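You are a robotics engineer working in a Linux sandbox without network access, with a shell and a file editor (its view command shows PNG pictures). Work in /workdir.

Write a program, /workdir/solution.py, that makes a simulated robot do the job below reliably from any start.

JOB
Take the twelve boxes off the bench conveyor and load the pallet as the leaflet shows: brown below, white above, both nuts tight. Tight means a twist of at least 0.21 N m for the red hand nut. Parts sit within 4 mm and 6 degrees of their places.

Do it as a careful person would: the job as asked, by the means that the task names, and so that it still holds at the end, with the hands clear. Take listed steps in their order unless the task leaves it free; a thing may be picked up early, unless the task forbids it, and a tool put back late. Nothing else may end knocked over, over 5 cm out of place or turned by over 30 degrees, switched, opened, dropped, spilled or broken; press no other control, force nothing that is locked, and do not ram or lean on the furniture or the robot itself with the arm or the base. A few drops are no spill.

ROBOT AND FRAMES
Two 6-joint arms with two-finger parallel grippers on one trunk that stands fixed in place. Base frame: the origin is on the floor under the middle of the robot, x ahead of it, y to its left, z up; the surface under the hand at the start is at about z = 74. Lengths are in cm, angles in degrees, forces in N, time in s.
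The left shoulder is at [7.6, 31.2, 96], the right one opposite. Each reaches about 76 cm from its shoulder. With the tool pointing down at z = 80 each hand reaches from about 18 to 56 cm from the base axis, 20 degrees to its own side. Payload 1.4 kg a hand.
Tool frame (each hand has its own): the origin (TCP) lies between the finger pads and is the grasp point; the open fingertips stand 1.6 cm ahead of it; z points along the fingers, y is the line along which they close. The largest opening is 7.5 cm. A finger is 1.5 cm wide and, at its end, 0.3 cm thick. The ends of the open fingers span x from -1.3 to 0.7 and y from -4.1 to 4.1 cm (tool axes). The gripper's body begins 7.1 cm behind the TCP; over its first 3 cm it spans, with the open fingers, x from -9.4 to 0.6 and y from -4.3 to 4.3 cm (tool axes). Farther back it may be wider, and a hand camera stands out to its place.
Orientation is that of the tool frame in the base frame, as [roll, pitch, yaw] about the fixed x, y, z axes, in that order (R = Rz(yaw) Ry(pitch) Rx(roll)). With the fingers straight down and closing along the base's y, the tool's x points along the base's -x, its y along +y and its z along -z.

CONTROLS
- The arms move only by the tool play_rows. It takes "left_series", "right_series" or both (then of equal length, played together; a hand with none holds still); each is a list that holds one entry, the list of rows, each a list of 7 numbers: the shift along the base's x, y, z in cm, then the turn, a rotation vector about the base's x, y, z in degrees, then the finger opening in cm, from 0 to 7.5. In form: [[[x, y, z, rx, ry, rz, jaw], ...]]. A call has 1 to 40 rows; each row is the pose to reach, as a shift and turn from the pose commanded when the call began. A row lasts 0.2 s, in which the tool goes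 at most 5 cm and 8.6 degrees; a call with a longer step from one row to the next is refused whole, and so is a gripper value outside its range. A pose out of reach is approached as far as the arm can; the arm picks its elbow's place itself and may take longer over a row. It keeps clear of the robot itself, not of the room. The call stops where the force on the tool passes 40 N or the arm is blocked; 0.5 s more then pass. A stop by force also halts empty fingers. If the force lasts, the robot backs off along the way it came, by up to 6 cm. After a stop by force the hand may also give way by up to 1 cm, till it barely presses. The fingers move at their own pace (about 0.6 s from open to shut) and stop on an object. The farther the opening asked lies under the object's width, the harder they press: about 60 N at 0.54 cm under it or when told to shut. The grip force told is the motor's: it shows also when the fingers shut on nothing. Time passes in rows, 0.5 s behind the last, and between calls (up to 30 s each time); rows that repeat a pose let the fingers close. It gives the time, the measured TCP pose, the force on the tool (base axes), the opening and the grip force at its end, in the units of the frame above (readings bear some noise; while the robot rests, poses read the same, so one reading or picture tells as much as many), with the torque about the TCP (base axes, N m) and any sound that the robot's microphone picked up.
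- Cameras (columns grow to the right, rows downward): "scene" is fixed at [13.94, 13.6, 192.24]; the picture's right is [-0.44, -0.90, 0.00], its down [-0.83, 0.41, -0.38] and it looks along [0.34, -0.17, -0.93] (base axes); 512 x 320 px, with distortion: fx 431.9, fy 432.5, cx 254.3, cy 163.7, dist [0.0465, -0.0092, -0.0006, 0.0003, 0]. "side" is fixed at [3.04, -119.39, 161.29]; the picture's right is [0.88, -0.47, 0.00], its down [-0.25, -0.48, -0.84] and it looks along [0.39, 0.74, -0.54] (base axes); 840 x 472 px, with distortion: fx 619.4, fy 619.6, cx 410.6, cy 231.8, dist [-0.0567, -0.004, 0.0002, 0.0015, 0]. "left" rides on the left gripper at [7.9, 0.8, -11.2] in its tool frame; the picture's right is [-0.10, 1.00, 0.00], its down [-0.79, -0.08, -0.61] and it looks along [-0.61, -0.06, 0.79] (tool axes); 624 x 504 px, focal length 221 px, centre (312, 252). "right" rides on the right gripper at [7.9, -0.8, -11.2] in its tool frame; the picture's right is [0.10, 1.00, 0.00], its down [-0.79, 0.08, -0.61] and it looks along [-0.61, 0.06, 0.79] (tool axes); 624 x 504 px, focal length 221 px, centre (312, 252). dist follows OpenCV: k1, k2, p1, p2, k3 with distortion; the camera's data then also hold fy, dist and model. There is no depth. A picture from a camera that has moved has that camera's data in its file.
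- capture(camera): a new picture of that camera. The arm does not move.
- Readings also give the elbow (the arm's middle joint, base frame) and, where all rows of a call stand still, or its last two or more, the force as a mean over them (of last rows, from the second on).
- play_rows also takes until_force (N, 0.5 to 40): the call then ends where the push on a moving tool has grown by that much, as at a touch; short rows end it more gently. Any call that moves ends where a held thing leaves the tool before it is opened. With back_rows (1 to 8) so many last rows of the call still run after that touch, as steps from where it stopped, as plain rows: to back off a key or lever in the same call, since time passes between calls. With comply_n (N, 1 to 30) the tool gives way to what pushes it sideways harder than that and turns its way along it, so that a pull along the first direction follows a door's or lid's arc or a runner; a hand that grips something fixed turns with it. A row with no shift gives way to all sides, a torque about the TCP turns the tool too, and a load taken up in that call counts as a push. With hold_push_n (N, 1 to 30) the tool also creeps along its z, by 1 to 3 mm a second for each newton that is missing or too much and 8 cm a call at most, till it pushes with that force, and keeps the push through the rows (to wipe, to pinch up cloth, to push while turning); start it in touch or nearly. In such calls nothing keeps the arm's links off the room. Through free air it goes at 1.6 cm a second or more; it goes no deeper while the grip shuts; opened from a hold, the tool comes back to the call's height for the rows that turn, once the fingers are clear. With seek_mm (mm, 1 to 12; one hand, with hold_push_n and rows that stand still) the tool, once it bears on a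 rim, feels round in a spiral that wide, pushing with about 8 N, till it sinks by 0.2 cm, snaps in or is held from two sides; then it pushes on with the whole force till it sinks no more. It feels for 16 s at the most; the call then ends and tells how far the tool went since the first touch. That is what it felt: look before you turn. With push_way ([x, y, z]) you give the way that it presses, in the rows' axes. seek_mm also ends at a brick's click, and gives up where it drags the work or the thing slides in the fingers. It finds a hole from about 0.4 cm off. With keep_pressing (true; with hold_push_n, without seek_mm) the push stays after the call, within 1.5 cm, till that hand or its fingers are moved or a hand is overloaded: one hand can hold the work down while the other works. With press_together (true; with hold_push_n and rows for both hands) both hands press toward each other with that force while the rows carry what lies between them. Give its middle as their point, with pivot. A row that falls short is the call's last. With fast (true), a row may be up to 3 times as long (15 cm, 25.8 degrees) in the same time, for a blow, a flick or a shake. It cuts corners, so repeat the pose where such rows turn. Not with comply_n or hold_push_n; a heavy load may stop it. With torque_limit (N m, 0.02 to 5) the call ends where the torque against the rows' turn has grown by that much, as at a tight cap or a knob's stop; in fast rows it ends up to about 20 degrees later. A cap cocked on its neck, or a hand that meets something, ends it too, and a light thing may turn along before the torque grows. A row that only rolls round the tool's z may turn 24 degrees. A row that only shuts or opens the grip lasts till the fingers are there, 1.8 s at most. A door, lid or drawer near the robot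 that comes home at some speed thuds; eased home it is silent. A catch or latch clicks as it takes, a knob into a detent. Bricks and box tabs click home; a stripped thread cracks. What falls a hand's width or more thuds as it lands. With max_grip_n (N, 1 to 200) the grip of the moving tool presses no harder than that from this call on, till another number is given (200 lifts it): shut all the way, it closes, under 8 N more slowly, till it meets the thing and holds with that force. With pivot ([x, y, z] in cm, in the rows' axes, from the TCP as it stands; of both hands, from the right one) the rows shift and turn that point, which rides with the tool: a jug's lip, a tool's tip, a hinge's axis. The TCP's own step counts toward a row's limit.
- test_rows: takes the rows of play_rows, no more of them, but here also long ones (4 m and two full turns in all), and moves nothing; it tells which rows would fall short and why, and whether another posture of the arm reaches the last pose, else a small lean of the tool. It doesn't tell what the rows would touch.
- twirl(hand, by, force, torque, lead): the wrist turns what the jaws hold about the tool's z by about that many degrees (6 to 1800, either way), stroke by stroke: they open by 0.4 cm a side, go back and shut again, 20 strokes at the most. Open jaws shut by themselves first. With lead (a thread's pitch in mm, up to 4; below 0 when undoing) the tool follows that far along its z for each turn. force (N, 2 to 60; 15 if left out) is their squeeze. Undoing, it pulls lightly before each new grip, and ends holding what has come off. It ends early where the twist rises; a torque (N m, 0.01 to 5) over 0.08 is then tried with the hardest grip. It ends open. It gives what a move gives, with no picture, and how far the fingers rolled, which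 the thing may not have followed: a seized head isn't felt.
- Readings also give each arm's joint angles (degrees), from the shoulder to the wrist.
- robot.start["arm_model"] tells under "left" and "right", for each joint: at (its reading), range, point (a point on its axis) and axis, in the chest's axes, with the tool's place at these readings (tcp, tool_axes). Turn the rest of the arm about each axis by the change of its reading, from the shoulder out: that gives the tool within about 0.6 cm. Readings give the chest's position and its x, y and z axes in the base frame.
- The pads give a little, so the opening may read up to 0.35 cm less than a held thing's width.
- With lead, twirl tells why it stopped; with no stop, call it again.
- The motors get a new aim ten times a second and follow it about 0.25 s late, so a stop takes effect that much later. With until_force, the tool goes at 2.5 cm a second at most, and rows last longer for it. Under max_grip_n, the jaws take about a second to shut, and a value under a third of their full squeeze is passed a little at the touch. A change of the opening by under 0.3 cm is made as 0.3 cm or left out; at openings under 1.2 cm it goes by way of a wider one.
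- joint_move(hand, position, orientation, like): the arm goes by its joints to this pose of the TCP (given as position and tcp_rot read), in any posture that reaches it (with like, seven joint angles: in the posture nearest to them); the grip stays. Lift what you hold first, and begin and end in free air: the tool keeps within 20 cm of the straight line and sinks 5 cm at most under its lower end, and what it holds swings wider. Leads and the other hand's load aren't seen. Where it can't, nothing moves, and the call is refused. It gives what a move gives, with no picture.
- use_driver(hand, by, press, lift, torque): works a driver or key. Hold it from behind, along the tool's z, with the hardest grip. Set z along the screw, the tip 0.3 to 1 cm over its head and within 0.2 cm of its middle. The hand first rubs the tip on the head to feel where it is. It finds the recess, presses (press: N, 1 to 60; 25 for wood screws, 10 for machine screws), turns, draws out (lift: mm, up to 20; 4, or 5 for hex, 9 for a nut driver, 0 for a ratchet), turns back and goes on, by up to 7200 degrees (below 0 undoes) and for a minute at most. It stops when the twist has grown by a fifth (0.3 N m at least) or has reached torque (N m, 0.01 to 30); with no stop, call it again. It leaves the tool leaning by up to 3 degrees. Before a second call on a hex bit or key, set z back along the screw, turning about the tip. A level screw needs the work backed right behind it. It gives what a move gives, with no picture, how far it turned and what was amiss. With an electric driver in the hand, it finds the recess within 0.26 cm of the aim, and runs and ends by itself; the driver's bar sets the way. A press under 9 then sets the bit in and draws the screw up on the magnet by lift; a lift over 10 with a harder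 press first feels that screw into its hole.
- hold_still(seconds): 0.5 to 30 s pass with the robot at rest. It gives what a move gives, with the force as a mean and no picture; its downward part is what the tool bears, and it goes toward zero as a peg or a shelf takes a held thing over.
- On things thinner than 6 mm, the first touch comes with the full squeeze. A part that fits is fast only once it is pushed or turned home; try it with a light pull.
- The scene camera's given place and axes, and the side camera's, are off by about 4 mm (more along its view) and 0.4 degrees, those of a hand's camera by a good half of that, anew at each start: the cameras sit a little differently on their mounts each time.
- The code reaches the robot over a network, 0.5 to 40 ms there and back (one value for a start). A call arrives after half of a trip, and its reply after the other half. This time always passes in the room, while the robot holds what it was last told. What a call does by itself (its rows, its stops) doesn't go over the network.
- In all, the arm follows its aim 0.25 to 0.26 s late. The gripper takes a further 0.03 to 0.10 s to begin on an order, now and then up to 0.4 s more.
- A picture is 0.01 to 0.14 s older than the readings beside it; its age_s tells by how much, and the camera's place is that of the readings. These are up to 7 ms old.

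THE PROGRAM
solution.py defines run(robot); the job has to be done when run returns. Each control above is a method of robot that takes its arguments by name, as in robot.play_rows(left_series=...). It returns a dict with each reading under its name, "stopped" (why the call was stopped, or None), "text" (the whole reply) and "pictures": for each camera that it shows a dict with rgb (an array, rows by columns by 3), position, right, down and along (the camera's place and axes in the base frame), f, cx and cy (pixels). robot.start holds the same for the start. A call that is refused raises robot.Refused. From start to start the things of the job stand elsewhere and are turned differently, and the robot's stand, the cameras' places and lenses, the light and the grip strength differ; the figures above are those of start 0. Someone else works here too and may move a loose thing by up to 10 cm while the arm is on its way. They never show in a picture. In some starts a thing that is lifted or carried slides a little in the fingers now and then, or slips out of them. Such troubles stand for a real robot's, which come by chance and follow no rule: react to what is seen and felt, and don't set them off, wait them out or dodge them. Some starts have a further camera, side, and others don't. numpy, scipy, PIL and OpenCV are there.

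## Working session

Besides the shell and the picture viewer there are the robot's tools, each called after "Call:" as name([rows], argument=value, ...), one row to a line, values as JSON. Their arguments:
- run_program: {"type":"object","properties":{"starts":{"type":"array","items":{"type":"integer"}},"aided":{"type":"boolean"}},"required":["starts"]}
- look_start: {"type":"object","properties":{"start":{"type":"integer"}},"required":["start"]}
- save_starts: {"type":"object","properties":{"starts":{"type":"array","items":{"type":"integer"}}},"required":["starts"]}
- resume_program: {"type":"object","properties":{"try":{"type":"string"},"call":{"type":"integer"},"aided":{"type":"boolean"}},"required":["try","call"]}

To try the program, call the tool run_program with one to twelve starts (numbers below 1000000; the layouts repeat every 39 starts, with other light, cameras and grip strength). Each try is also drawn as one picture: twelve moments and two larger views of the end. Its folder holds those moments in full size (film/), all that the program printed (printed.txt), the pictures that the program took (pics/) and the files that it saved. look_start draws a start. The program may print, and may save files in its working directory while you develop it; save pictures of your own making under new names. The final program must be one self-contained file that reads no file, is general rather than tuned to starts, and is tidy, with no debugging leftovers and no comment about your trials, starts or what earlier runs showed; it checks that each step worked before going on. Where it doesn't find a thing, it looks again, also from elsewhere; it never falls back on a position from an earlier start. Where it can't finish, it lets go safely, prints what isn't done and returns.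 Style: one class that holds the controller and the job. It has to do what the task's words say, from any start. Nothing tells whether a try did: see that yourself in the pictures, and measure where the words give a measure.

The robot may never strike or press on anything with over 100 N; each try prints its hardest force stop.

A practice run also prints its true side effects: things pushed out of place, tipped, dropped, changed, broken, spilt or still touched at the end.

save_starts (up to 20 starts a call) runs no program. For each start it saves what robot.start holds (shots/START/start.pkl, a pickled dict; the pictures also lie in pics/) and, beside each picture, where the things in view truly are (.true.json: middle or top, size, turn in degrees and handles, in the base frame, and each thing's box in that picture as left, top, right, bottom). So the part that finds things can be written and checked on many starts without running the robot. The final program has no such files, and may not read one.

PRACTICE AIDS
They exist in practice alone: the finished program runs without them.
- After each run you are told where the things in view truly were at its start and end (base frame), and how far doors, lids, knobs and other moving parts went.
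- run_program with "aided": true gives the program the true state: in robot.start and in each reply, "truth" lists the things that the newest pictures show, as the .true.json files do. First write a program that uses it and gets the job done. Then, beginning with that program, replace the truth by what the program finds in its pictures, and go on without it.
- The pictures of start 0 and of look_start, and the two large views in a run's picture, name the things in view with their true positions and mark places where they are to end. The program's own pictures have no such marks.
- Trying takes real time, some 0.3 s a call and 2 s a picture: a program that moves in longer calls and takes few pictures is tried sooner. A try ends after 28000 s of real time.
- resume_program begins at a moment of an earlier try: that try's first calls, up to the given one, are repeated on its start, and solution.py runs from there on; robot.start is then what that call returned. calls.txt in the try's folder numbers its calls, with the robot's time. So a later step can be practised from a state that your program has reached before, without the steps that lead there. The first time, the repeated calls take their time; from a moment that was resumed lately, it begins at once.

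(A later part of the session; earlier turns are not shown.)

View /workdir/w/a.png

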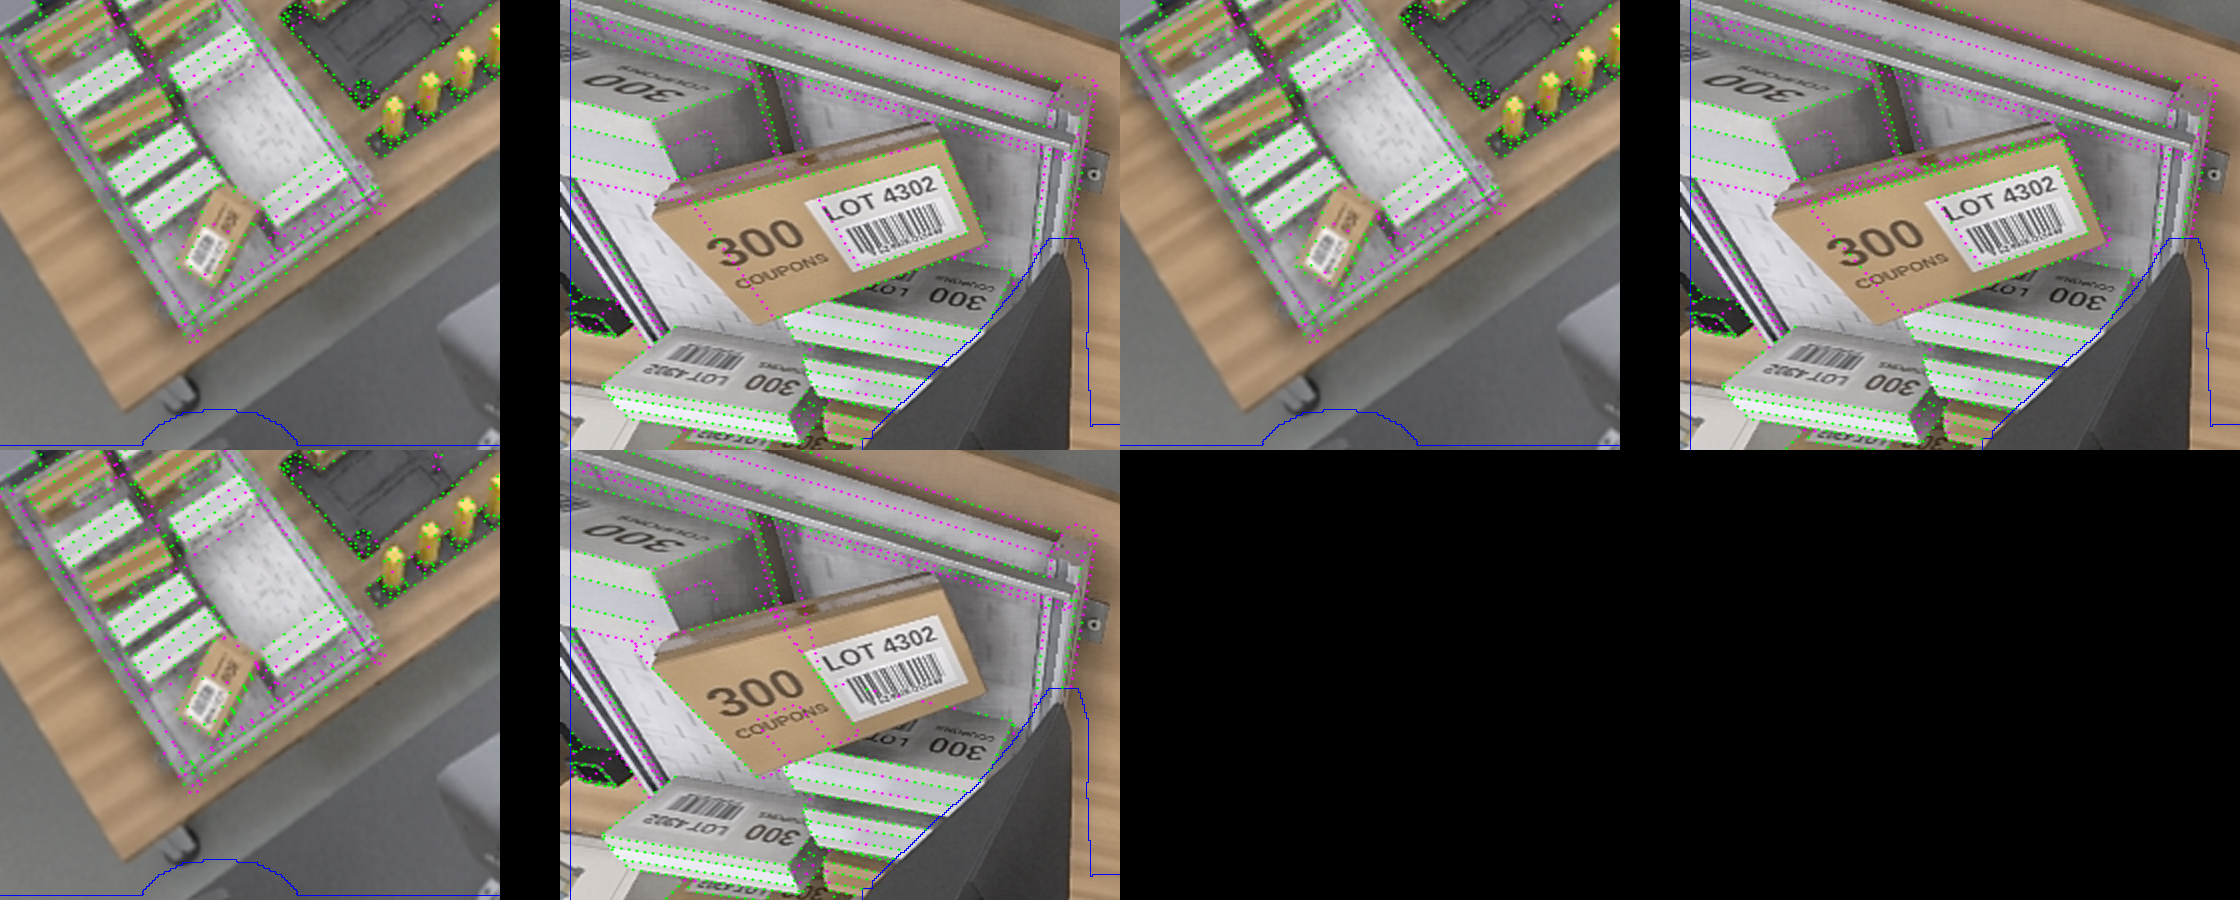

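```bash
cd /workdir/src; wc -l *.py build.sh; cat build.sh; cat p1_geometry.py p2_parts.py
```

```text
   30 devtail.py
  182 p1_geometry.py
  153 p2_parts.py
  242 p3_vision.py
  412 p4_model.py
  162 p5_move.py
  143 p6_plan.py
  234 p7_hands.py
   67 p8_pallet.py
   98 p9_job.py
   10 x1.py
    3 x2.py
    5 build.sh
 1741 total
#!/bin/sh
# build.sh [experiment.py]: dev build; build.sh final: clean build
cd /workdir/src
if [ "$1" = final ]; then cat p[0-9]*.py | grep -v '# DEV$' > ../solution.py; else cat p[0-9]*.py devtail.py ${1:-x_all.py} > ../solution.py; fi
python -c "import ast;ast.parse(open('/workdir/solution.py').read())" && wc -l ../solution.py
"""Load the coupon pallet: brown boxes, layer plate, white boxes, corner posts, lid and hand nuts.

The program keeps a 3-D model of the bench. Every picture is compared with a drawing of that model,
and a Kalman filter corrects the poses of the parts together with the errors of arms and cameras.
Grips and paths are planned in the model; each step is checked by sight and by where the hand rests.

Lengths are in cm, angles in degrees. A pose is a 4 x 4 matrix; most helpers take stacks of them.
"""
from collections import Counter
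from contextlib import suppress
from itertools import product
from types import SimpleNamespace as Record

import cv2
import numpy as np
from numpy.linalg import norm, solve
from scipy.sparse.csgraph import dijkstra
from scipy.spatial.transform import Rotation

# ------------------------------------------------------------------------------------------ poses


def vector(x, y, z):
    return np.stack(np.broadcast_arrays(x, y, z), -1).astype(float)


def pose(R=np.eye(3), p=(0, 0, 0)):
    T = np.zeros(np.broadcast_shapes(np.shape(R)[:-2], np.shape(p)[:-1]) + (4, 4))
    T[..., :3, :3], T[..., :3, 3], T[..., 3, 3] = R, p, 1
    return T


def shift(x=0, y=0, z=0):
    return pose(p=vector(x, y, z))


def spin(x=0, y=0, z=0):
    v = vector(x, y, z)
    return pose(Rotation.from_rotvec(v.reshape(-1, 3), degrees=True).as_matrix().reshape(*v.shape, 3))


def inverse(T):
    R = np.swapaxes(T[..., :3, :3], -1, -2)
    return pose(R, -(R @ T[..., :3, 3:])[..., 0])


def carry(T, points):
    """Points given in the frame T, in the frame that T is given in."""
    return points @ np.swapaxes(T[..., :3, :3], -1, -2) + T[..., None, :3, 3]


def difference(A, B):
    """Shift and rotation vector that lead from pose A to pose B, in the outer axes."""
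    R = B[..., :3, :3] @ np.swapaxes(A[..., :3, :3], -1, -2)
    turn = Rotation.from_matrix(R.reshape(-1, 3, 3)).as_rotvec(degrees=True).reshape(R.shape[:-1])
    return np.concatenate([B[..., :3, 3] - A[..., :3, 3], turn], -1)


def moved(T, step):
    """The pose T after a shift and turn such as difference gives."""
    turn = spin(step[..., 3], step[..., 4], step[..., 5])
    return pose((turn @ T)[..., :3, :3], T[..., :3, 3] + step[..., :3])


def nearest(poses, T):
    """Of several poses, the one that is turned most like T."""
    return poses[norm(difference(poses, T)[:, 3:], axis=1).argmin()]


def twist_basis(T):
    """Matrix from a small motion of the frame T, in its own axes, to that motion about the origin."""
    R = T[:3, :3]
    return np.block([[R, np.radians(np.cross(T[:3, 3], R.T).T)], [0 * R, R]])


def heading(v):
    return np.degrees(np.arctan2(v[..., 1], v[..., 0]))


def levelled(T):
    """The pose T, turned so that its most upright axis is plumb."""
    k = np.abs(T[2, :3]).argmax()
    axis = np.cross(T[:3, k] * np.sign(T[2, k]), (0, 0, 1))
    return moved(T, np.r_[0, 0, 0, np.degrees(axis) / np.sinc(np.arcsin(norm(axis)) / np.pi)])


# ------------------------------------------------------------------------------------------- arms

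SIDE = {"left": 1, "right": -1}
OTHER = {"left": "right", "right": "left"}
SHOULDER = {hand: np.array([6, 30 * side, 96.0]) for hand, side in SIDE.items()}
SHOULDER_OUT, UPPER_ARM, FOREARM, WRIST_LINK, FOREARM_BEND = 2.0, 26.4, 25.224, 7.4, np.radians(13.761)
WRIST_TO_TCP = np.array([4.4, 0, 16.63])
# Joints: swing, shoulder, elbow, wrist pitch, wrist yaw, roll.
JOINT_MIN = np.array([-120, -60, 26, -86, -84, -115.0])
JOINT_MAX = np.array([120, 115, 165, 86, 84, 115.0])
REST = {hand: np.array([92 * side, -15, 100, 75, 0, 0]) for hand, side in SIDE.items()}
FRICTION_LAG = np.array([0.18, 0.38, 0.08, 0.22, 0.2, 0.23])
FULL_OPENING, EMPTY = 7.5, 0.7    # fingers that shut farther than EMPTY hold nothing
CAMERA_PLACE, CAMERA_SLANT = np.array([7.9, 0, -11.2]), 17    # slant: from the fingers to mid-picture
DOWN = pose(np.diag([-1.0, 1, -1]))


def arm_links(hand, joints):
    """The tool's pose, and the middles of the wrist motors and of stretches of the two long links."""
    swing, shoulder, elbow, pitch, yaw, roll = np.moveaxis(np.radians(joints), -1, 0)[..., None]
    out = np.concatenate([np.cos(swing), np.sin(swing), 0 * swing], -1)
    across = np.cross((0, 0, 1), out)
    upper, fore, link = (np.sin(a) * out + np.cos(a) * (0, 0, 1) for a in
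                         (shoulder, shoulder + elbow - FOREARM_BEND, shoulder + elbow + pitch))
    at_elbow = SHOULDER[hand] + SHOULDER_OUT * out + UPPER_ARM * upper
    at_wrist = at_elbow + FOREARM * fore + WRIST_LINK * link
    z, top = np.cos(yaw) * link + np.sin(yaw) * across, np.cross(link, across)
    x = np.sin(roll) * np.cross(top, z) - np.cos(roll) * top
    R = np.stack([x, np.cross(z, x), z], -1)
    middles = [at_wrist + 5.4 * top] + [at_elbow + k * FOREARM * fore for k in (1, 0.8, 0.6, 0.4, 0.2)]
    middles += [at_elbow - k * UPPER_ARM * upper for k in (0, 0.25, 0.5)]
    return pose(R, at_wrist + R @ WRIST_TO_TCP), np.stack(middles, -2)


def forward(hand, joints):
    return arm_links(hand, joints)[0]


def backward(hand, T):
    """Joint angles for the tool pose T; NaN where it is out of reach."""
    wrist = T[..., :3, 3] - T[..., :3, :3] @ WRIST_TO_TCP - SHOULDER[hand]
    swing = np.arctan2(wrist[..., 1], wrist[..., 0])
    cos, sin = np.cos(swing)[..., None], np.sin(swing)[..., None]
    out, up = cos * T[..., 0, :3] + sin * T[..., 1, :3], T[..., 2, :3]
    across = cos * T[..., 1, :3] - sin * T[..., 0, :3]
    rise = np.arctan2(up[..., 2], out[..., 2])
    top = np.cos(rise)[..., None] * up - np.sin(rise)[..., None] * out
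    reach = norm(wrist[..., :2], axis=-1) - SHOULDER_OUT - WRIST_LINK * np.cos(rise)
    height = wrist[..., 2] - WRIST_LINK * np.sin(rise)
    straight = (reach ** 2 + height ** 2 - UPPER_ARM ** 2 - FOREARM ** 2) / (2 * UPPER_ARM * FOREARM)
    bend = np.arccos(np.where(np.abs(straight) < 1, straight, np.nan))
    shoulder = np.arctan2(reach, height) - np.arctan2(FOREARM * np.sin(bend), UPPER_ARM + FOREARM * straight)
    elbow = bend + FOREARM_BEND
    yaw, roll = np.arcsin(across[..., 2].clip(-1, 1)), np.arctan2(top[..., 1], -top[..., 0])
    return np.degrees(np.stack([swing, shoulder, elbow, np.pi / 2 - shoulder - elbow - rise, yaw, roll], -1))


def jacobian(hand, joints):
    """Shift and turn of the tool, in base axes, per degree of each joint."""
    return difference(forward(hand, joints), forward(hand, joints + 0.01 * np.eye(6))).T / 0.01


def gravity_load(hand, joints):
    """How hard the gripper's weight bears on each joint, as a lever in units of 30 cm."""
    nudged = np.asarray(joints)[..., None, :] + np.vstack([np.zeros(6), np.eye(6)])
    height = forward(hand, nudged)[..., 2, :] @ (-4.4, 0, -13, 1)
    return np.degrees(height[..., 1:] - height[..., :1]) / 30


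def strain(joints):
    """Cost of a posture: it grows toward the ends of the joints' ranges and is infinite beyond."""
    room = np.minimum(joints - JOINT_MIN, JOINT_MAX - joints)
    return np.where(room > 0, 4 / (1 + room.clip(0) / 5) ** 2, np.inf).sum(-1)


# Sections of a finger in the tool frame: z, back edge x, thickness. Its front edge is at x = 0.78.
FINGER = ((1.62, -0.5, 0.26), (0.8, -1.1, 0.4), (0, -1.7, 0.5), (-1, -2.7, 0.62), (-2, -3.7, 0.85),
          (-3, -4.9, 1.15), (-4.2, -7, 1.7), (-5.7, -9.4, 2.3))
FINGERTIPS_DOWN = DOWN @ shift(z=-FINGER[0][0])
# Spheres (x, y, z, radius) that fill the gripper's body, its motor, and the camera on its stick.
GRIPPER_BODY = np.array(
    [(x, y, -7.4, 1.3) for x in np.linspace(-8, -0.6, 5) for y in (-3.1, -1, 1, 3.1)]
    + [(-4.4, 0, z, 3) for z in (-10, -12.5, -15, -17.3)] + [(-8.2, 0, -9.5, 1.7), (8.5, 0, -12, 1.5)]
    + [(x, 0, -12, 0.45) for x in range(-1, 7)])


def gripper_spheres(hand, opening):
    """Spheres in the tool frame that fill the gripper; those far from the tips get a safety margin."""
    fingers = [(x, side * (opening + t) / 2, min(z, 1.5), t / 2) for z, back, t in FINGER for side in (-1, 1)
               for x in np.linspace(back + t / 2, 0.78 - t / 2, int(1.9 + (0.78 - back - t) / max(t, 0.8)))]
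    spheres = np.vstack([fingers, GRIPPER_BODY])
    spheres[:, 1] += 0.1 * SIDE[hand] * spheres[:, 0] * (spheres[:, 2] == -12)
    spheres[:, 3] += np.interp(-spheres[:, 2], (0, 4, 7, 12), (0, 0.2, 0.6, 1.4))
    return spheres


# ------------------------------------------------------------------------------------------ parts
# A part's frame lies in the middle of its foot, with x along its length and z up.

BENCH_TOP = 74.0
BOX, POST, NUT = (10, 3.6, 5.4), (1.6, 1.6, 11.3), (3.12, 3.12, 1.6)
SIZE = {"brown": BOX, "white": BOX, "post": POST, "nut": NUT,
        "pallet": (28.4, 16.4, 2.05), "plate": (23.5, 16.05, 0.32), "lid": (28.45, 16.45, 0.33)}
HANDLE = {"plate": (1.1, 5.5, 3.4), "lid": (7.05, 1.2, 2.6)}
DECK, POCKET_DEPTH, SOCKET_DEPTH, ROD_TOP, BELT = 2.05, 0.57, 1.6, 15.55, 5.0
PLATE_LEVEL, LID_LEVEL = DECK + BOX[2], DECK + POST[2]
POCKETS = [(u, v) for v in (5.61, 0, -5.61) for u in (-6.17, 6.17)]
SOCKETS = [(u, v) for v in (6.61, -6.61) for u in (-12.94, 12.94)]
RODS = [(0, 5.61), (0, -5.61)]
RACK_SLOTS = [(0, v) for v in (7.8, 2.6, -2.6, -7.8)]
# What belongs to the bench, as seen from the post rack that is bolted to it.
FURNITURE = {"bench": (23.6, -6), "conveyor": (14.68, 27.6), "leaflet": (34.6, -16.1)}
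BENCH_SIZE, BELT_SIZE = (63, 115), (40, 24.3)

PAINTS = {
    "void": (105, 105, 102), "bench": (148, 119, 88), "pallet": (58, 58, 59), "plate": (78, 148, 105),
    "lid": (71, 107, 175), "post": (235, 195, 55), "nut": (205, 62, 66), "brass": (190, 150, 80),
    "bore": (38, 26, 8), "brown": (164, 133, 99), "brown tape": (140, 98, 56), "white": (202, 200, 200),
    "white tape": (180, 183, 190), "steel": (110, 97, 92), "thread": (290, 285, 280), "belt": (112, 110, 112),
    "alloy": (135, 133, 135), "motor": (55, 58, 80), "card": (170, 168, 160), "hole": (100, 82, 70),
    "label": (190, 190, 190)}
SHADE = 0.5    # brightness of an upright face, as against a level one
GLARE = {"nut": 100, "brass": 100}    # how much white a highlight may add to a glossy paint
# Paints that mirror, or often lie in shadow.
ANY_COLOUR = ["void", "brown tape", "white tape", "steel", "thread", "hole", "belt", "bench", "card"]


def rectangle(x, y, a, b, z):
    return vector(x + a / 2 * np.array([-1, 1, 1, -1]), y + b / 2 * np.array([-1, -1, 1, 1]), z)


def circle(x, y, radius, z, corners=12):
    angles = np.arange(corners) * 2 * np.pi / corners
    radius *= 2 / (1 + np.cos(np.pi / corners))
    return vector(x + radius * np.cos(angles), y + radius * np.sin(angles), z)


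def loft(lower, upper, paint):
    """Faces (corners, paint) of the solid between two outlines: top, bottom, then the sides."""
    sides = [np.array([lower[i - 1], lower[i], upper[i], upper[i - 1]]) for i in range(len(lower))]
    return [(corners, paint) for corners in [upper, lower[::-1]] + sides]


def block(x, y, a, b, low, high, paint):
    return loft(rectangle(x, y, a, b, low), rectangle(x, y, a, b, high), paint)


def cylinder(x, y, radius, low, high, paint, corners=8):
    return loft(circle(x, y, radius, low, corners), circle(x, y, radius, high, corners), paint)


def fence(x, y, a, b, low, high, wall, chamfer, paint):
    """Faces of a wall round an a x b opening, chamfered on the inside."""
    outlines = [rectangle(x, y, a + 2 * out, b + 2 * out, z) for out, z in
                ((wall, low), (wall, high), (chamfer, high), (0, high - chamfer), (0, low))]
    return [face for lower, upper in zip(outlines, outlines[1:]) for face in loft(lower, upper, paint)[2:]]


def mesh(faces):
    """Faces packed for drawing. Those of one paint in one plane, or round one cylinder, form a surface."""
    normals = np.array([np.cross(corners, np.roll(corners, -1, 0)).sum(0) for corners, _ in faces])
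    normals /= norm(normals, axis=1, keepdims=True)
    offsets = np.array([corners[0] @ n for (corners, _), n in zip(faces, normals)])
    surfaces = {}
    planes = np.c_[normals, offsets].round(2)
    planes[[paint in ("steel", "thread", "nut") for _, paint in faces] & (planes[:, 2] == 0)] = 0
    surface = [surfaces.setdefault((paint, *plane), len(surfaces)) for (_, paint), plane in zip(faces, planes)]
    return Record(points=np.vstack([corners for corners, _ in faces]), normals=normals, offsets=offsets,
                  first=np.cumsum([0] + [len(corners) for corners, _ in faces]), surface=surface,
                  paints=[s[0] for s in surfaces], facing=np.array([s[1:4] for s in surfaces]))


def body(kind):
    """The main solid of a part, by which it is searched for."""
    if kind == "rack":
        return [face for slot in RACK_SLOTS for face in block(*slot, *POST[:2], 0.5, 0.5 + POST[2], "post")]
    if kind == "nut":
        return cylinder(0, 0, NUT[0] / 2, 0, NUT[2], kind, 16)
    return block(0, 0, *SIZE[kind][:2], 1.5 if kind == "pallet" else 0, SIZE[kind][2], kind)


def build_meshes(pockets):
    faces = {kind: body(kind) for kind in SIZE}
    for kind in ("brown", "white"):
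        tape = block(0, 0, BOX[0] + 0.02, 1.4, BOX[2] - 2.05, BOX[2] + 0.01, kind + " tape")
        faces[kind] += [tape[0], tape[2], tape[4]]
    label = block(1.75, 0, 5.2, BOX[1] + 0.02, 0.93, 4.46, "label")[3][0]
    faces["brown"] += [(carry(spin(z=turn), label), "label") for turn in (0, 180)]
    for kind in ("pallet", "plate"):
        for pocket in pockets:
            faces[kind] += fence(*pocket, 10.33, 3.92, SIZE[kind][2], SIZE[kind][2] + POCKET_DEPTH, 0.38, 0.21, kind)
    for kind, (a, b, top) in HANDLE.items():
        faces[kind] += block(0, 0, a, b, SIZE[kind][2], top, kind)
        faces[kind] += [(circle(*rod, 0.55, SIZE[kind][2] + 0.01), "hole") for rod in RODS]
    for u in (-12.8, 0, 12.8):
        faces["pallet"] += block(u, 0, 2.8, 16.3, 0, 1.5, "pallet")
    for socket in SOCKETS:
        faces["pallet"] += fence(*socket, 1.72, 1.72, DECK, DECK + SOCKET_DEPTH, 0.28, 0.11, "pallet")
    for rod in RODS:
        faces["pallet"] += cylinder(*rod, 0.38, DECK, ROD_TOP - 2.05, "steel")
        faces["pallet"] += cylinder(*rod, 0.38, ROD_TOP - 2.05, ROD_TOP, "thread")
    faces["nut"] += [(circle(0, 0, 0.6, NUT[2] + 0.01), "brass"), (circle(0, 0, 0.46, NUT[2] + 0.02), "bore")]
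    faces["rack"] = block(0, 0, 3.2, 21.6, 0, 0.4, "pallet")
    for slot in RACK_SLOTS:
        faces["rack"] += fence(*slot, 1.7, 1.7, 0.4, 2.12, 0.45, 0.11, "pallet")
    faces["conveyor"] = block(0, 0, 42.4, BELT_SIZE[1], 1, BELT, "belt")
    for solid, paint in zip(SOLIDS["conveyor"][1:], ("alloy", "alloy", "alloy", "steel", "alloy", "motor")):
        faces["conveyor"] += block(*solid, paint)
    faces["bench"] = [(rectangle(0, 0, *BENCH_SIZE, 0), "bench")]
    faces["leaflet"] = [(np.array([(0, 21, 0), (0, -21, 0), (14.8, -21, 26.3), (14.8, 21, 26.3)]), "card")]
    return {kind: mesh(kind_faces) for kind, kind_faces in faces.items()}


# Blocks (x, y, length, width, bottom, top) that the arms keep clear of.
SOLIDS = {kind: [(0, 0, a, b, 0, c)] for kind, (a, b, c) in SIZE.items()}
SOLIDS["pallet"] += [(0, 0, 23.4, 15.9, 0, DECK + POCKET_DEPTH)] + [(*rod, 0.7, 0.7, 0, ROD_TOP) for rod in RODS]
SOLIDS["pallet"] += [(*socket, 2.28, 2.28, 0, DECK + SOCKET_DEPTH) for socket in SOCKETS]
SOLIDS["plate"] = [(0, 0, *SIZE["plate"][:2], 0, 0.9), (0, 0, *HANDLE["plate"][:2], 0, HANDLE["plate"][2])]
SOLIDS["lid"] += [(0, 0, *HANDLE["lid"][:2], 0, HANDLE["lid"][2])]
SOLIDS["rack"] = [(0, 0, 3.2, 21.6, 0, 0.4), (0, 0, 2.6, 18.2, 0, 2.12)]
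SOLIDS["conveyor"] = [(0, 0, 43.4, 27.2, 0, BELT), (0, 12.88, 43.4, 1.44, 0.5, 5.2), (0, -12.88, 43.4, 1.44, 0.5, 5.2),
                      (-20, 0, 0.3, 27.2, BELT, 7.4), (0, 0, 40, 0.3, BELT, 6.44),
                      (25.2, 10.6, 6.6, 6.4, 0, 7), (25, 0, 5, 15, 1, 6)]
SOLIDS["bench"] = [(0, 0, BENCH_SIZE[0], 3 * BENCH_SIZE[1], -20, 0)]
SOLIDS["leaflet"] = [(10 + 1.12 * k, 0, 20, 42, 0, 2 * k + 2) for k in range(13)]
SOLIDS["trunk"] = [(0, 0, 27, 82, 75, 89.5), (0, 0, 24, 24, 0, 170)]
MESHES, FAR_MESHES = build_meshes(POCKETS), build_meshes([])    # from afar the pockets do not show


def clearance(points, radii, solids):
    """Smallest gap between spheres (along the last axis but one) and blocks; at most about 6 cm."""
    flat = np.ascontiguousarray(points.reshape(-1, 3).T, np.float32)
    middle, extent = (flat.max(1) + flat.min(1)) / 2, np.ptp(flat, axis=1) / 2
    gap = np.full(flat.shape[1], 10, np.float32)
    for R, p, half in solids:
        if (np.abs(R @ middle + p[:, 0]) - np.abs(R) @ extent - half[:, 0]).max() < 6:
            out = np.abs(R @ flat + p) - half
            gap = np.minimum(gap, np.sqrt((out.clip(0) ** 2).sum(0)) + np.minimum(out.max(0), 0))
    return (gap.reshape(points.shape[:-1]) - radii).min(-1)


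def hull_points(kind, spacing=1.3):
    """A grid of points on the outside of a part's main block."""
    a, b, c = SIZE[kind]
    axes = [np.linspace(-0.5, 0.5, int(length / spacing + 1.7)) for length in (a, b, c)]
    grid = vector(*np.meshgrid(*axes)).reshape(-1, 3)
    return (grid[np.abs(grid).max(1) == 0.5] + (0, 0, 0.5)) * (a, b, c)
```

```bash
cd /workdir/src; cat p3_vision.py
```

```text
# ----------------------------------------------------------------------------------------- vision

# Brightness and two colour differences: edges are compared in these.
OPPONENT = np.array([[0.58, 0.58, 0.58], [1.4, -1.4, 0], [0.8, 0.8, -1.6]], np.float32).T


def likeness(rgb, colour, glare=0):
    """From 0 to 1: how well pixels pass for a colour, lit or shaded, pale or strong."""
    rgb = rgb - (rgb.min(-1) - np.min(colour, -1)).clip(0, glare)[..., None]
    light, due = (np.sum(c, axis=-1, keepdims=True) + 60 for c in (rgb, colour))
    tint = (np.asarray(colour) + 20) / due - 1 / 3
    off, strength = (rgb + 20) / light - 1 / 3 - tint, norm(tint, axis=-1)
    along = (off * tint).sum(-1) / (strength + 1e-6)
    hue = ((off ** 2).sum(-1) - along ** 2) / (0.04 + 0.08 * strength) ** 2
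    return np.exp(-hue - (along / (0.04 + 0.36 * strength)) ** 4 - (np.log(light / due)[..., 0] / 0.6) ** 4)


def neutralized(rgb):
    """The picture without its colour cast."""
    pixels, gain = rgb[::3, ::3].reshape(-1, 3).astype(float), np.ones(3)
    for width in (0.3, 0.2, 0.12):
        grey = pixels[(np.ptp(pixels * gain, axis=1) < width * pixels.max(1)) & (np.abs(pixels.max(1) - 150) < 90)]
        if len(grey) > 200:
            gain = np.median(grey.mean(1, keepdims=True) / grey, axis=0)
    return (rgb * gain).astype(np.float32)


def project(view, points, eye=None):
    seen = carry(inverse(view.eye if eye is None else eye), points)
    return seen[..., :2] / seen[..., 2:].clip(0.5) * view.focal + view.centre


def sample(image, pixels):
    return cv2.remap(image, pixels.astype(np.float32), None, cv2.INTER_LINEAR, borderMode=cv2.BORDER_REPLICATE)


def in_front(corners):
    """The part of a polygon that lies more than 1 cm ahead of the camera."""
    kept = []
    for a, b in zip(corners, np.roll(corners, -1, 0)):
        if a[2] >= 1:
            kept.append(a)
        if (a[2] >= 1) != (b[2] >= 1):
            kept.append(a + (b - a) * (1 - a[2]) / (b[2] - a[2]))
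    return np.array(kept)


def render(view, items):
    """Draw (mesh, pose) items at twice the picture's resolution, as surface numbers and inverse depths."""
    rows, columns = 2 * np.array(view.rgb.shape[:2])
    focal, centre = (2 * view.focal).astype(np.float32), (2 * view.centre + 0.5).astype(np.float32)
    ids, near = np.zeros((rows, columns), np.int16), np.zeros((rows, columns), np.float32)
    paints, owner, upward, edges = ["void"], [-1], [1.0], [np.zeros((0, 7))]
    for number, (shape, T) in enumerate(items):
        T_seen, base = inverse(view.eye) @ T, len(paints)
        points, normals = carry(T_seen, shape.points), shape.normals @ T_seen[:3, :3].T
        offsets = shape.offsets + normals @ T_seen[:3, 3]
        paints += shape.paints
        owner += [number] * len(shape.paints)
        upward += list(shape.facing @ T[2, :3])
        ahead = np.maximum.reduceat(points[:, 2], shape.first[:-1]) > 1
        for face in np.flatnonzero((offsets < -1e-3) & ahead):
            corners = points[shape.first[face]:shape.first[face + 1]]
            if corners[:, 2].min() < 1:
                corners = in_front(corners)
            uv = corners[:, :2] / corners[:, 2:] * focal + centre
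            left, top = np.maximum(np.ceil(uv.min(0)), 0).astype(int)
            right, bottom = np.minimum(np.ceil(uv.max(0)), (columns, rows)).astype(int)
            if left >= right or top >= bottom:
                continue
            following = np.arange(1, len(uv) + 1) % len(uv)
            run, drop = (uv[following] - uv).T
            x, y = np.arange(left, right, dtype=np.float32), np.arange(top, bottom, dtype=np.float32)[:, None]
            crossing = (uv[:, 0] + (y - uv[:, 1]) * run / np.where(drop == 0, 1, drop)).astype(np.float32)
            a, b, c = (normals[face] / offsets[face]).astype(np.float32)
            nearness = (x - centre[0]) * a / focal[0] + ((y - centre[1]) * b / focal[1] + c)
            window = np.s_[top:bottom, left:right]
            shown = (x >= crossing[:, drop > 0].max(1)[:, None]) & (x < crossing[:, drop < 0].min(1)[:, None])
            shown &= nearness > near[window]
            np.copyto(near[window], nearness, where=shown)
            ids[window][shown] = base + shape.surface[face]
            edges.append(np.column_stack([corners, corners[following], [base + shape.surface[face]] * len(uv)]))
    shaded = np.array([PAINTS[p] for p in paints]) * (SHADE + (1 - SHADE) * np.clip(upward, 0, 1))[:, None]
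    return Record(ids=ids, near=near, paints=paints, colours=shaded, owner=np.array(owner), edges=np.vstack(edges))


def edge_points(view, drawing, spacing=4):
    """Points along the visible edges of a drawing: pixel, outward normal, place in space and owner."""
    def at(layer, pixels):
        index = np.rint(2 * pixels + 0.5).astype(int).clip(0, np.array(layer.shape[::-1]) - 1)
        return layer[index[:, 1], index[:, 0]]

    edges = drawing.edges
    start, end = (edges[:, k:k + 2] / edges[:, k + 2:k + 3] * view.focal + view.centre for k in (0, 3))
    length = norm(end - start, axis=1)
    count = np.where(length > 1, np.clip(length // spacing, 1, 600), 0).astype(int)
    i = np.repeat(np.arange(len(edges)), count)
    t = (np.arange(len(i)) - np.repeat(np.cumsum(count) - count, count) + 0.5) / count[i]
    uv = start[i] + (end - start)[i] * t[:, None]
    nearness = (1 - t) / edges[i, 2] + t / edges[i, 5]
    normal = (end - start)[i, ::-1] * (-1, 1) / length[i, None]
    inner, outer = edges[i, 6].astype(int), at(drawing.ids, uv + 0.5 * normal)
    k = np.flatnonzero((at(drawing.ids, uv - 0.5 * normal) == inner) & (outer != inner)
                       & (at(drawing.near, uv + 0.5 * normal) < 1.02 * nearness) & at(view.clear, uv / 2 - 0.25))
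    cells = np.c_[uv[k] // (0.75 * spacing), np.minimum(inner, outer)[k], np.maximum(inner, outer)[k]]
    k = k[np.unique(cells, axis=0, return_index=True)[1]]
    seen = np.c_[(uv[k] - view.centre) / view.focal, np.ones(len(k))] / nearness[k, None]
    # Shifts count in pixels, or in coarser steps so near the camera that the model's own faults would show.
    coarse = (view.focal[0] * 0.065 * nearness[k, None]).clip(1)
    # Steps that each point moves along its normal, per unit of a motion about the origin.
    pull = normal[k] * view.focal / seen[:, 2:] / coarse
    pull = np.c_[pull, -(pull * seen[:, :2]).sum(1) / seen[:, 2]] @ view.eye[:3, :3].T
    places = carry(view.eye, seen)
    return Record(uv=uv[k], normal=normal[k], coarse=coarse, span=np.minimum(length[i[k]], spacing),
                  places=places, slope=np.c_[pull, np.radians(np.cross(places, pull))],
                  owner=drawing.owner[inner[k]], beyond=drawing.owner[outer[k]])


def paint(view, drawing, patch):
    """The drawing as a picture. Each patch of a surface takes the colour seen there, if that is like its own."""
    def mean_colours(labels, presumed):
        labels = labels[::2, ::2][pure]
        area = np.bincount(labels, minlength=len(presumed))
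        total = np.stack([np.bincount(labels, channel, len(presumed)) for channel in pixels.T], 1)
        return (total + 4 * presumed) / (area[:, None] + 4), area

    kernel = np.ones((3, 3), np.uint8)
    pure = (cv2.erode(drawing.ids, kernel) == cv2.dilate(drawing.ids, kernel))[::2, ::2] & view.clear
    pixels = view.rgb[pure]
    seen, area = mean_colours(drawing.ids, drawing.colours)
    plain = ~np.isin(drawing.paints, ANY_COLOUR)
    drawing.area = area * plain
    drawing.likeness = likeness(seen, drawing.colours, [GLARE.get(p, 0) for p in drawing.paints])
    trust = np.where(plain, (2 * drawing.likeness).clip(0, 1), 1)[:, None]
    rows, columns = (np.arange(n, dtype=np.int32) // (2 * patch) for n in drawing.ids.shape)
    labels = (rows[:, None] * (columns[-1] + 1) + columns) * len(seen) + drawing.ids
    used = np.bincount(labels.ravel()) > 0
    labels, surface = np.take(np.cumsum(used) - 1, labels), np.flatnonzero(used) % len(seen)
    colours = trust[surface] * mean_colours(labels, seen[surface])[0] + ((1 - trust) * drawing.colours)[surface]
    picture = np.take(colours.astype(np.float32), labels, 0)
    return cv2.GaussianBlur(cv2.resize(picture, None, fx=0.5, fy=0.5, interpolation=cv2.INTER_AREA), (0, 0), 0.6)


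def match_edges(view, drawn, edges, reach):
    """For each edge point, the four best shifts along its normal to a like edge in the picture."""
    def steps(image, half):
        line = edges.uv[:, None] + np.arange(-half - 0.5, half + 1)[:, None] * (edges.normal * edges.coarse)[:, None]
        along = (edges.normal[:, ::-1] * (1, -1) * edges.span[:, None] / 3)[:, None]
        return np.diff(sum(sample(image, line + k * along) for k in (-1, 0, 1)) / 3, axis=1) @ OPPONENT

    taper = np.array([0.35, 0.85, 1, 0.85, 0.35], np.float32)
    wanted = steps(drawn, 2)
    found = np.lib.stride_tricks.sliding_window_view(steps(view.rgb, reach + 3), 5, axis=1)
    contrast = np.sqrt(np.einsum("nkc,k->n", wanted ** 2, taper))[:, None] + 1e-3
    response = np.einsum("ndck,nkc->nd", found, wanted * taper[:, None]) / contrast
    quality = response / np.sqrt(np.einsum("ndck,k->nd", found ** 2, taper) + 9 + (0.3 * contrast) ** 2)
    before, peak, after = response[:, :-2], response[:, 1:-1], response[:, 2:]
    quality = quality[:, 1:-1] * np.minimum(1, (3 * contrast + 5) / peak.clip(1)) ** 0.5
    quality *= (peak > before) & (peak >= after) & (contrast > 3)
    fraction = ((before - after) / (2 * np.minimum(before - 2 * peak + after, -1e-6))).clip(-0.5, 0.5)
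    best = np.argsort(-quality, axis=1)[:, :4]
    edges.contrast = contrast[:, 0]
    edges.shifts = np.take_along_axis(np.arange(-reach, reach + 1) + fraction, best, 1)
    edges.merit = ((np.take_along_axis(quality, best, 1) - 0.45) / 0.45).clip(0, 1) ** 2


def fit_motion(slope, shifts, merit, mean, covariance, reach, random):
    """The motion of one part that best explains its edge matches, given a prior.

    Returns the evidence as an information matrix and vector, and how well each edge point agrees.
    """
    def votes(motions, blur):
        return merit * np.exp(-0.5 * ((shifts - (motions @ slope.T)[..., None]) / blur).astype(np.float32) ** 2)

    root, motion = np.linalg.cholesky(covariance), mean
    if norm(slope @ root) > 0.8 * len(slope) ** 0.5 and reach > 3:
        # Random search, in steps that move the edges by a few pixels at most.
        _, gain, axes = np.linalg.svd(slope @ root / len(slope) ** 0.5, full_matrices=False)
        trials = np.array([np.zeros(6), -solve(root, mean)])
        for stride, blur in ((reach / 2.5, 2), (reach / 6, 1.4), (reach / 12, 1)):
            strides = random.normal(size=(160, 6)) * np.minimum(stride / reach * 3, stride / (gain + 1e-9))
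            trials = np.vstack([trials, trials[np.arange(160) % len(trials)] + strides @ axes])
            support = votes(mean + trials @ root.T, blur).max(2).sum(1)
            trials = trials[np.argsort((trials ** 2).sum(1) / 2 - support)[:8]]
        motion = mean + root @ trials[0]
    for blur in (1.5, 1.5, 1, 1, 0.7, 0.7):
        vote = votes(motion, blur)
        agreement = vote.sum(1) / (vote.sum(1) + 0.25)
        weighted = slope.T * agreement / 0.8 ** 2
        matrix, evidence = weighted @ slope, weighted @ ((vote * shifts).sum(1) / (vote.sum(1) + 1e-9))
        motion = mean + covariance @ solve(np.eye(6) + matrix @ covariance, evidence - matrix @ mean)
    return matrix, evidence, agreement


def weakest_agreement(agreement, normals):
    """Mean agreement of a part's edges across the direction in which they agree least."""
    agreeing, all_edges = normals.T * agreement @ normals + 0.5 * np.eye(2), normals.T @ normals + np.eye(2)
    return np.linalg.eigvals(solve(all_edges, agreeing)).real.min()


def gradients(image, blur=1.0):
    """Colour gradients along x and y, scaled so that all clear edges count alike."""
    smooth = cv2.GaussianBlur(image, (0, 0), blur) @ OPPONENT
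    slopes = np.dstack([cv2.Sobel(smooth, -1, 1, 0, scale=1 / 8), cv2.Sobel(smooth, -1, 0, 1, scale=1 / 8)])
    return slopes / np.sqrt((slopes ** 2).sum(2, keepdims=True) + 36)


def align_pictures(view, drawn, edges, covariance, random):
    """The motion of the camera, in its own axes, that best lays the drawing's edges over the picture's."""
    k = random.permutation(len(edges.uv))[:500]
    root, trials = np.linalg.cholesky(covariance), np.zeros((1, 6))
    for blur, stride, count in ((3.5, 1.3, 6000), (3, 0.3, 2000), (2, 0.2, 1500), (1.5, 0.1, 1500)):
        trials = trials[np.arange(count) % len(trials)] + stride * random.normal(size=(count, 6))
        pixels = project(view, edges.places[k], view.eye @ moved(np.eye(4), trials @ root.T))
        seen, wanted = gradients(view.rgb, blur) * view.clear[..., None], gradients(drawn, blur)
        score = sum((sample(seen[..., c:c + 3], pixels) * sample(wanted[..., c:c + 3], edges.uv[None, k])).sum((1, 2))
                    for c in (0, 3))
        trials = trials[np.argsort((trials ** 2).sum(1) / 2 - score)[:int(40 * stride)]]
    return root @ trials[0]


def resemblance(view, faces, poses, colour_maps, slopes_x, slopes_y):
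    """From 0 to 1 for each pose: how well a solid there fits the picture, by colour and by edges.

    colour_maps tells how like the solid each pixel is, in light and in shade.
    """
    shape, eye = mesh(faces), carry(inverse(poses), view.eye[None, :3, 3])[:, 0]
    colour = area = edge = outline = 1e-6
    for (corners, _), normal, offset in zip(faces, shape.normals, shape.offsets):
        pixels, facing = project(view, carry(poses, corners)).astype(np.float32), eye @ normal > offset
        middle, run = pixels.mean(1, keepdims=True), np.roll(pixels, -1, 1) - pixels
        size = facing * np.abs((pixels[..., 0] * run[..., 1] - pixels[..., 1] * run[..., 0]).sum(1))
        lit, shaded = sum(sample(colour_maps, middle + k * (pixels - middle)).mean(1) for k in (0.55, 0.8)).T / 2
        colour = colour + size * np.where(poses[:, 2, :3] @ normal > 0.5, lit, shaded)
        for t in (0.15, 0.5, 0.85):
            across = (sample(slopes_x, pixels + t * run) * run[..., 1:]
                      - sample(slopes_y, pixels + t * run) * run[..., :1])
            edge = edge + facing * norm(across, axis=2).sum(1) / 3
        area, outline = area + size, outline + facing * norm(run, axis=2).sum(1)
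    return colour / (area + 1) * edge / (outline + 1)
```

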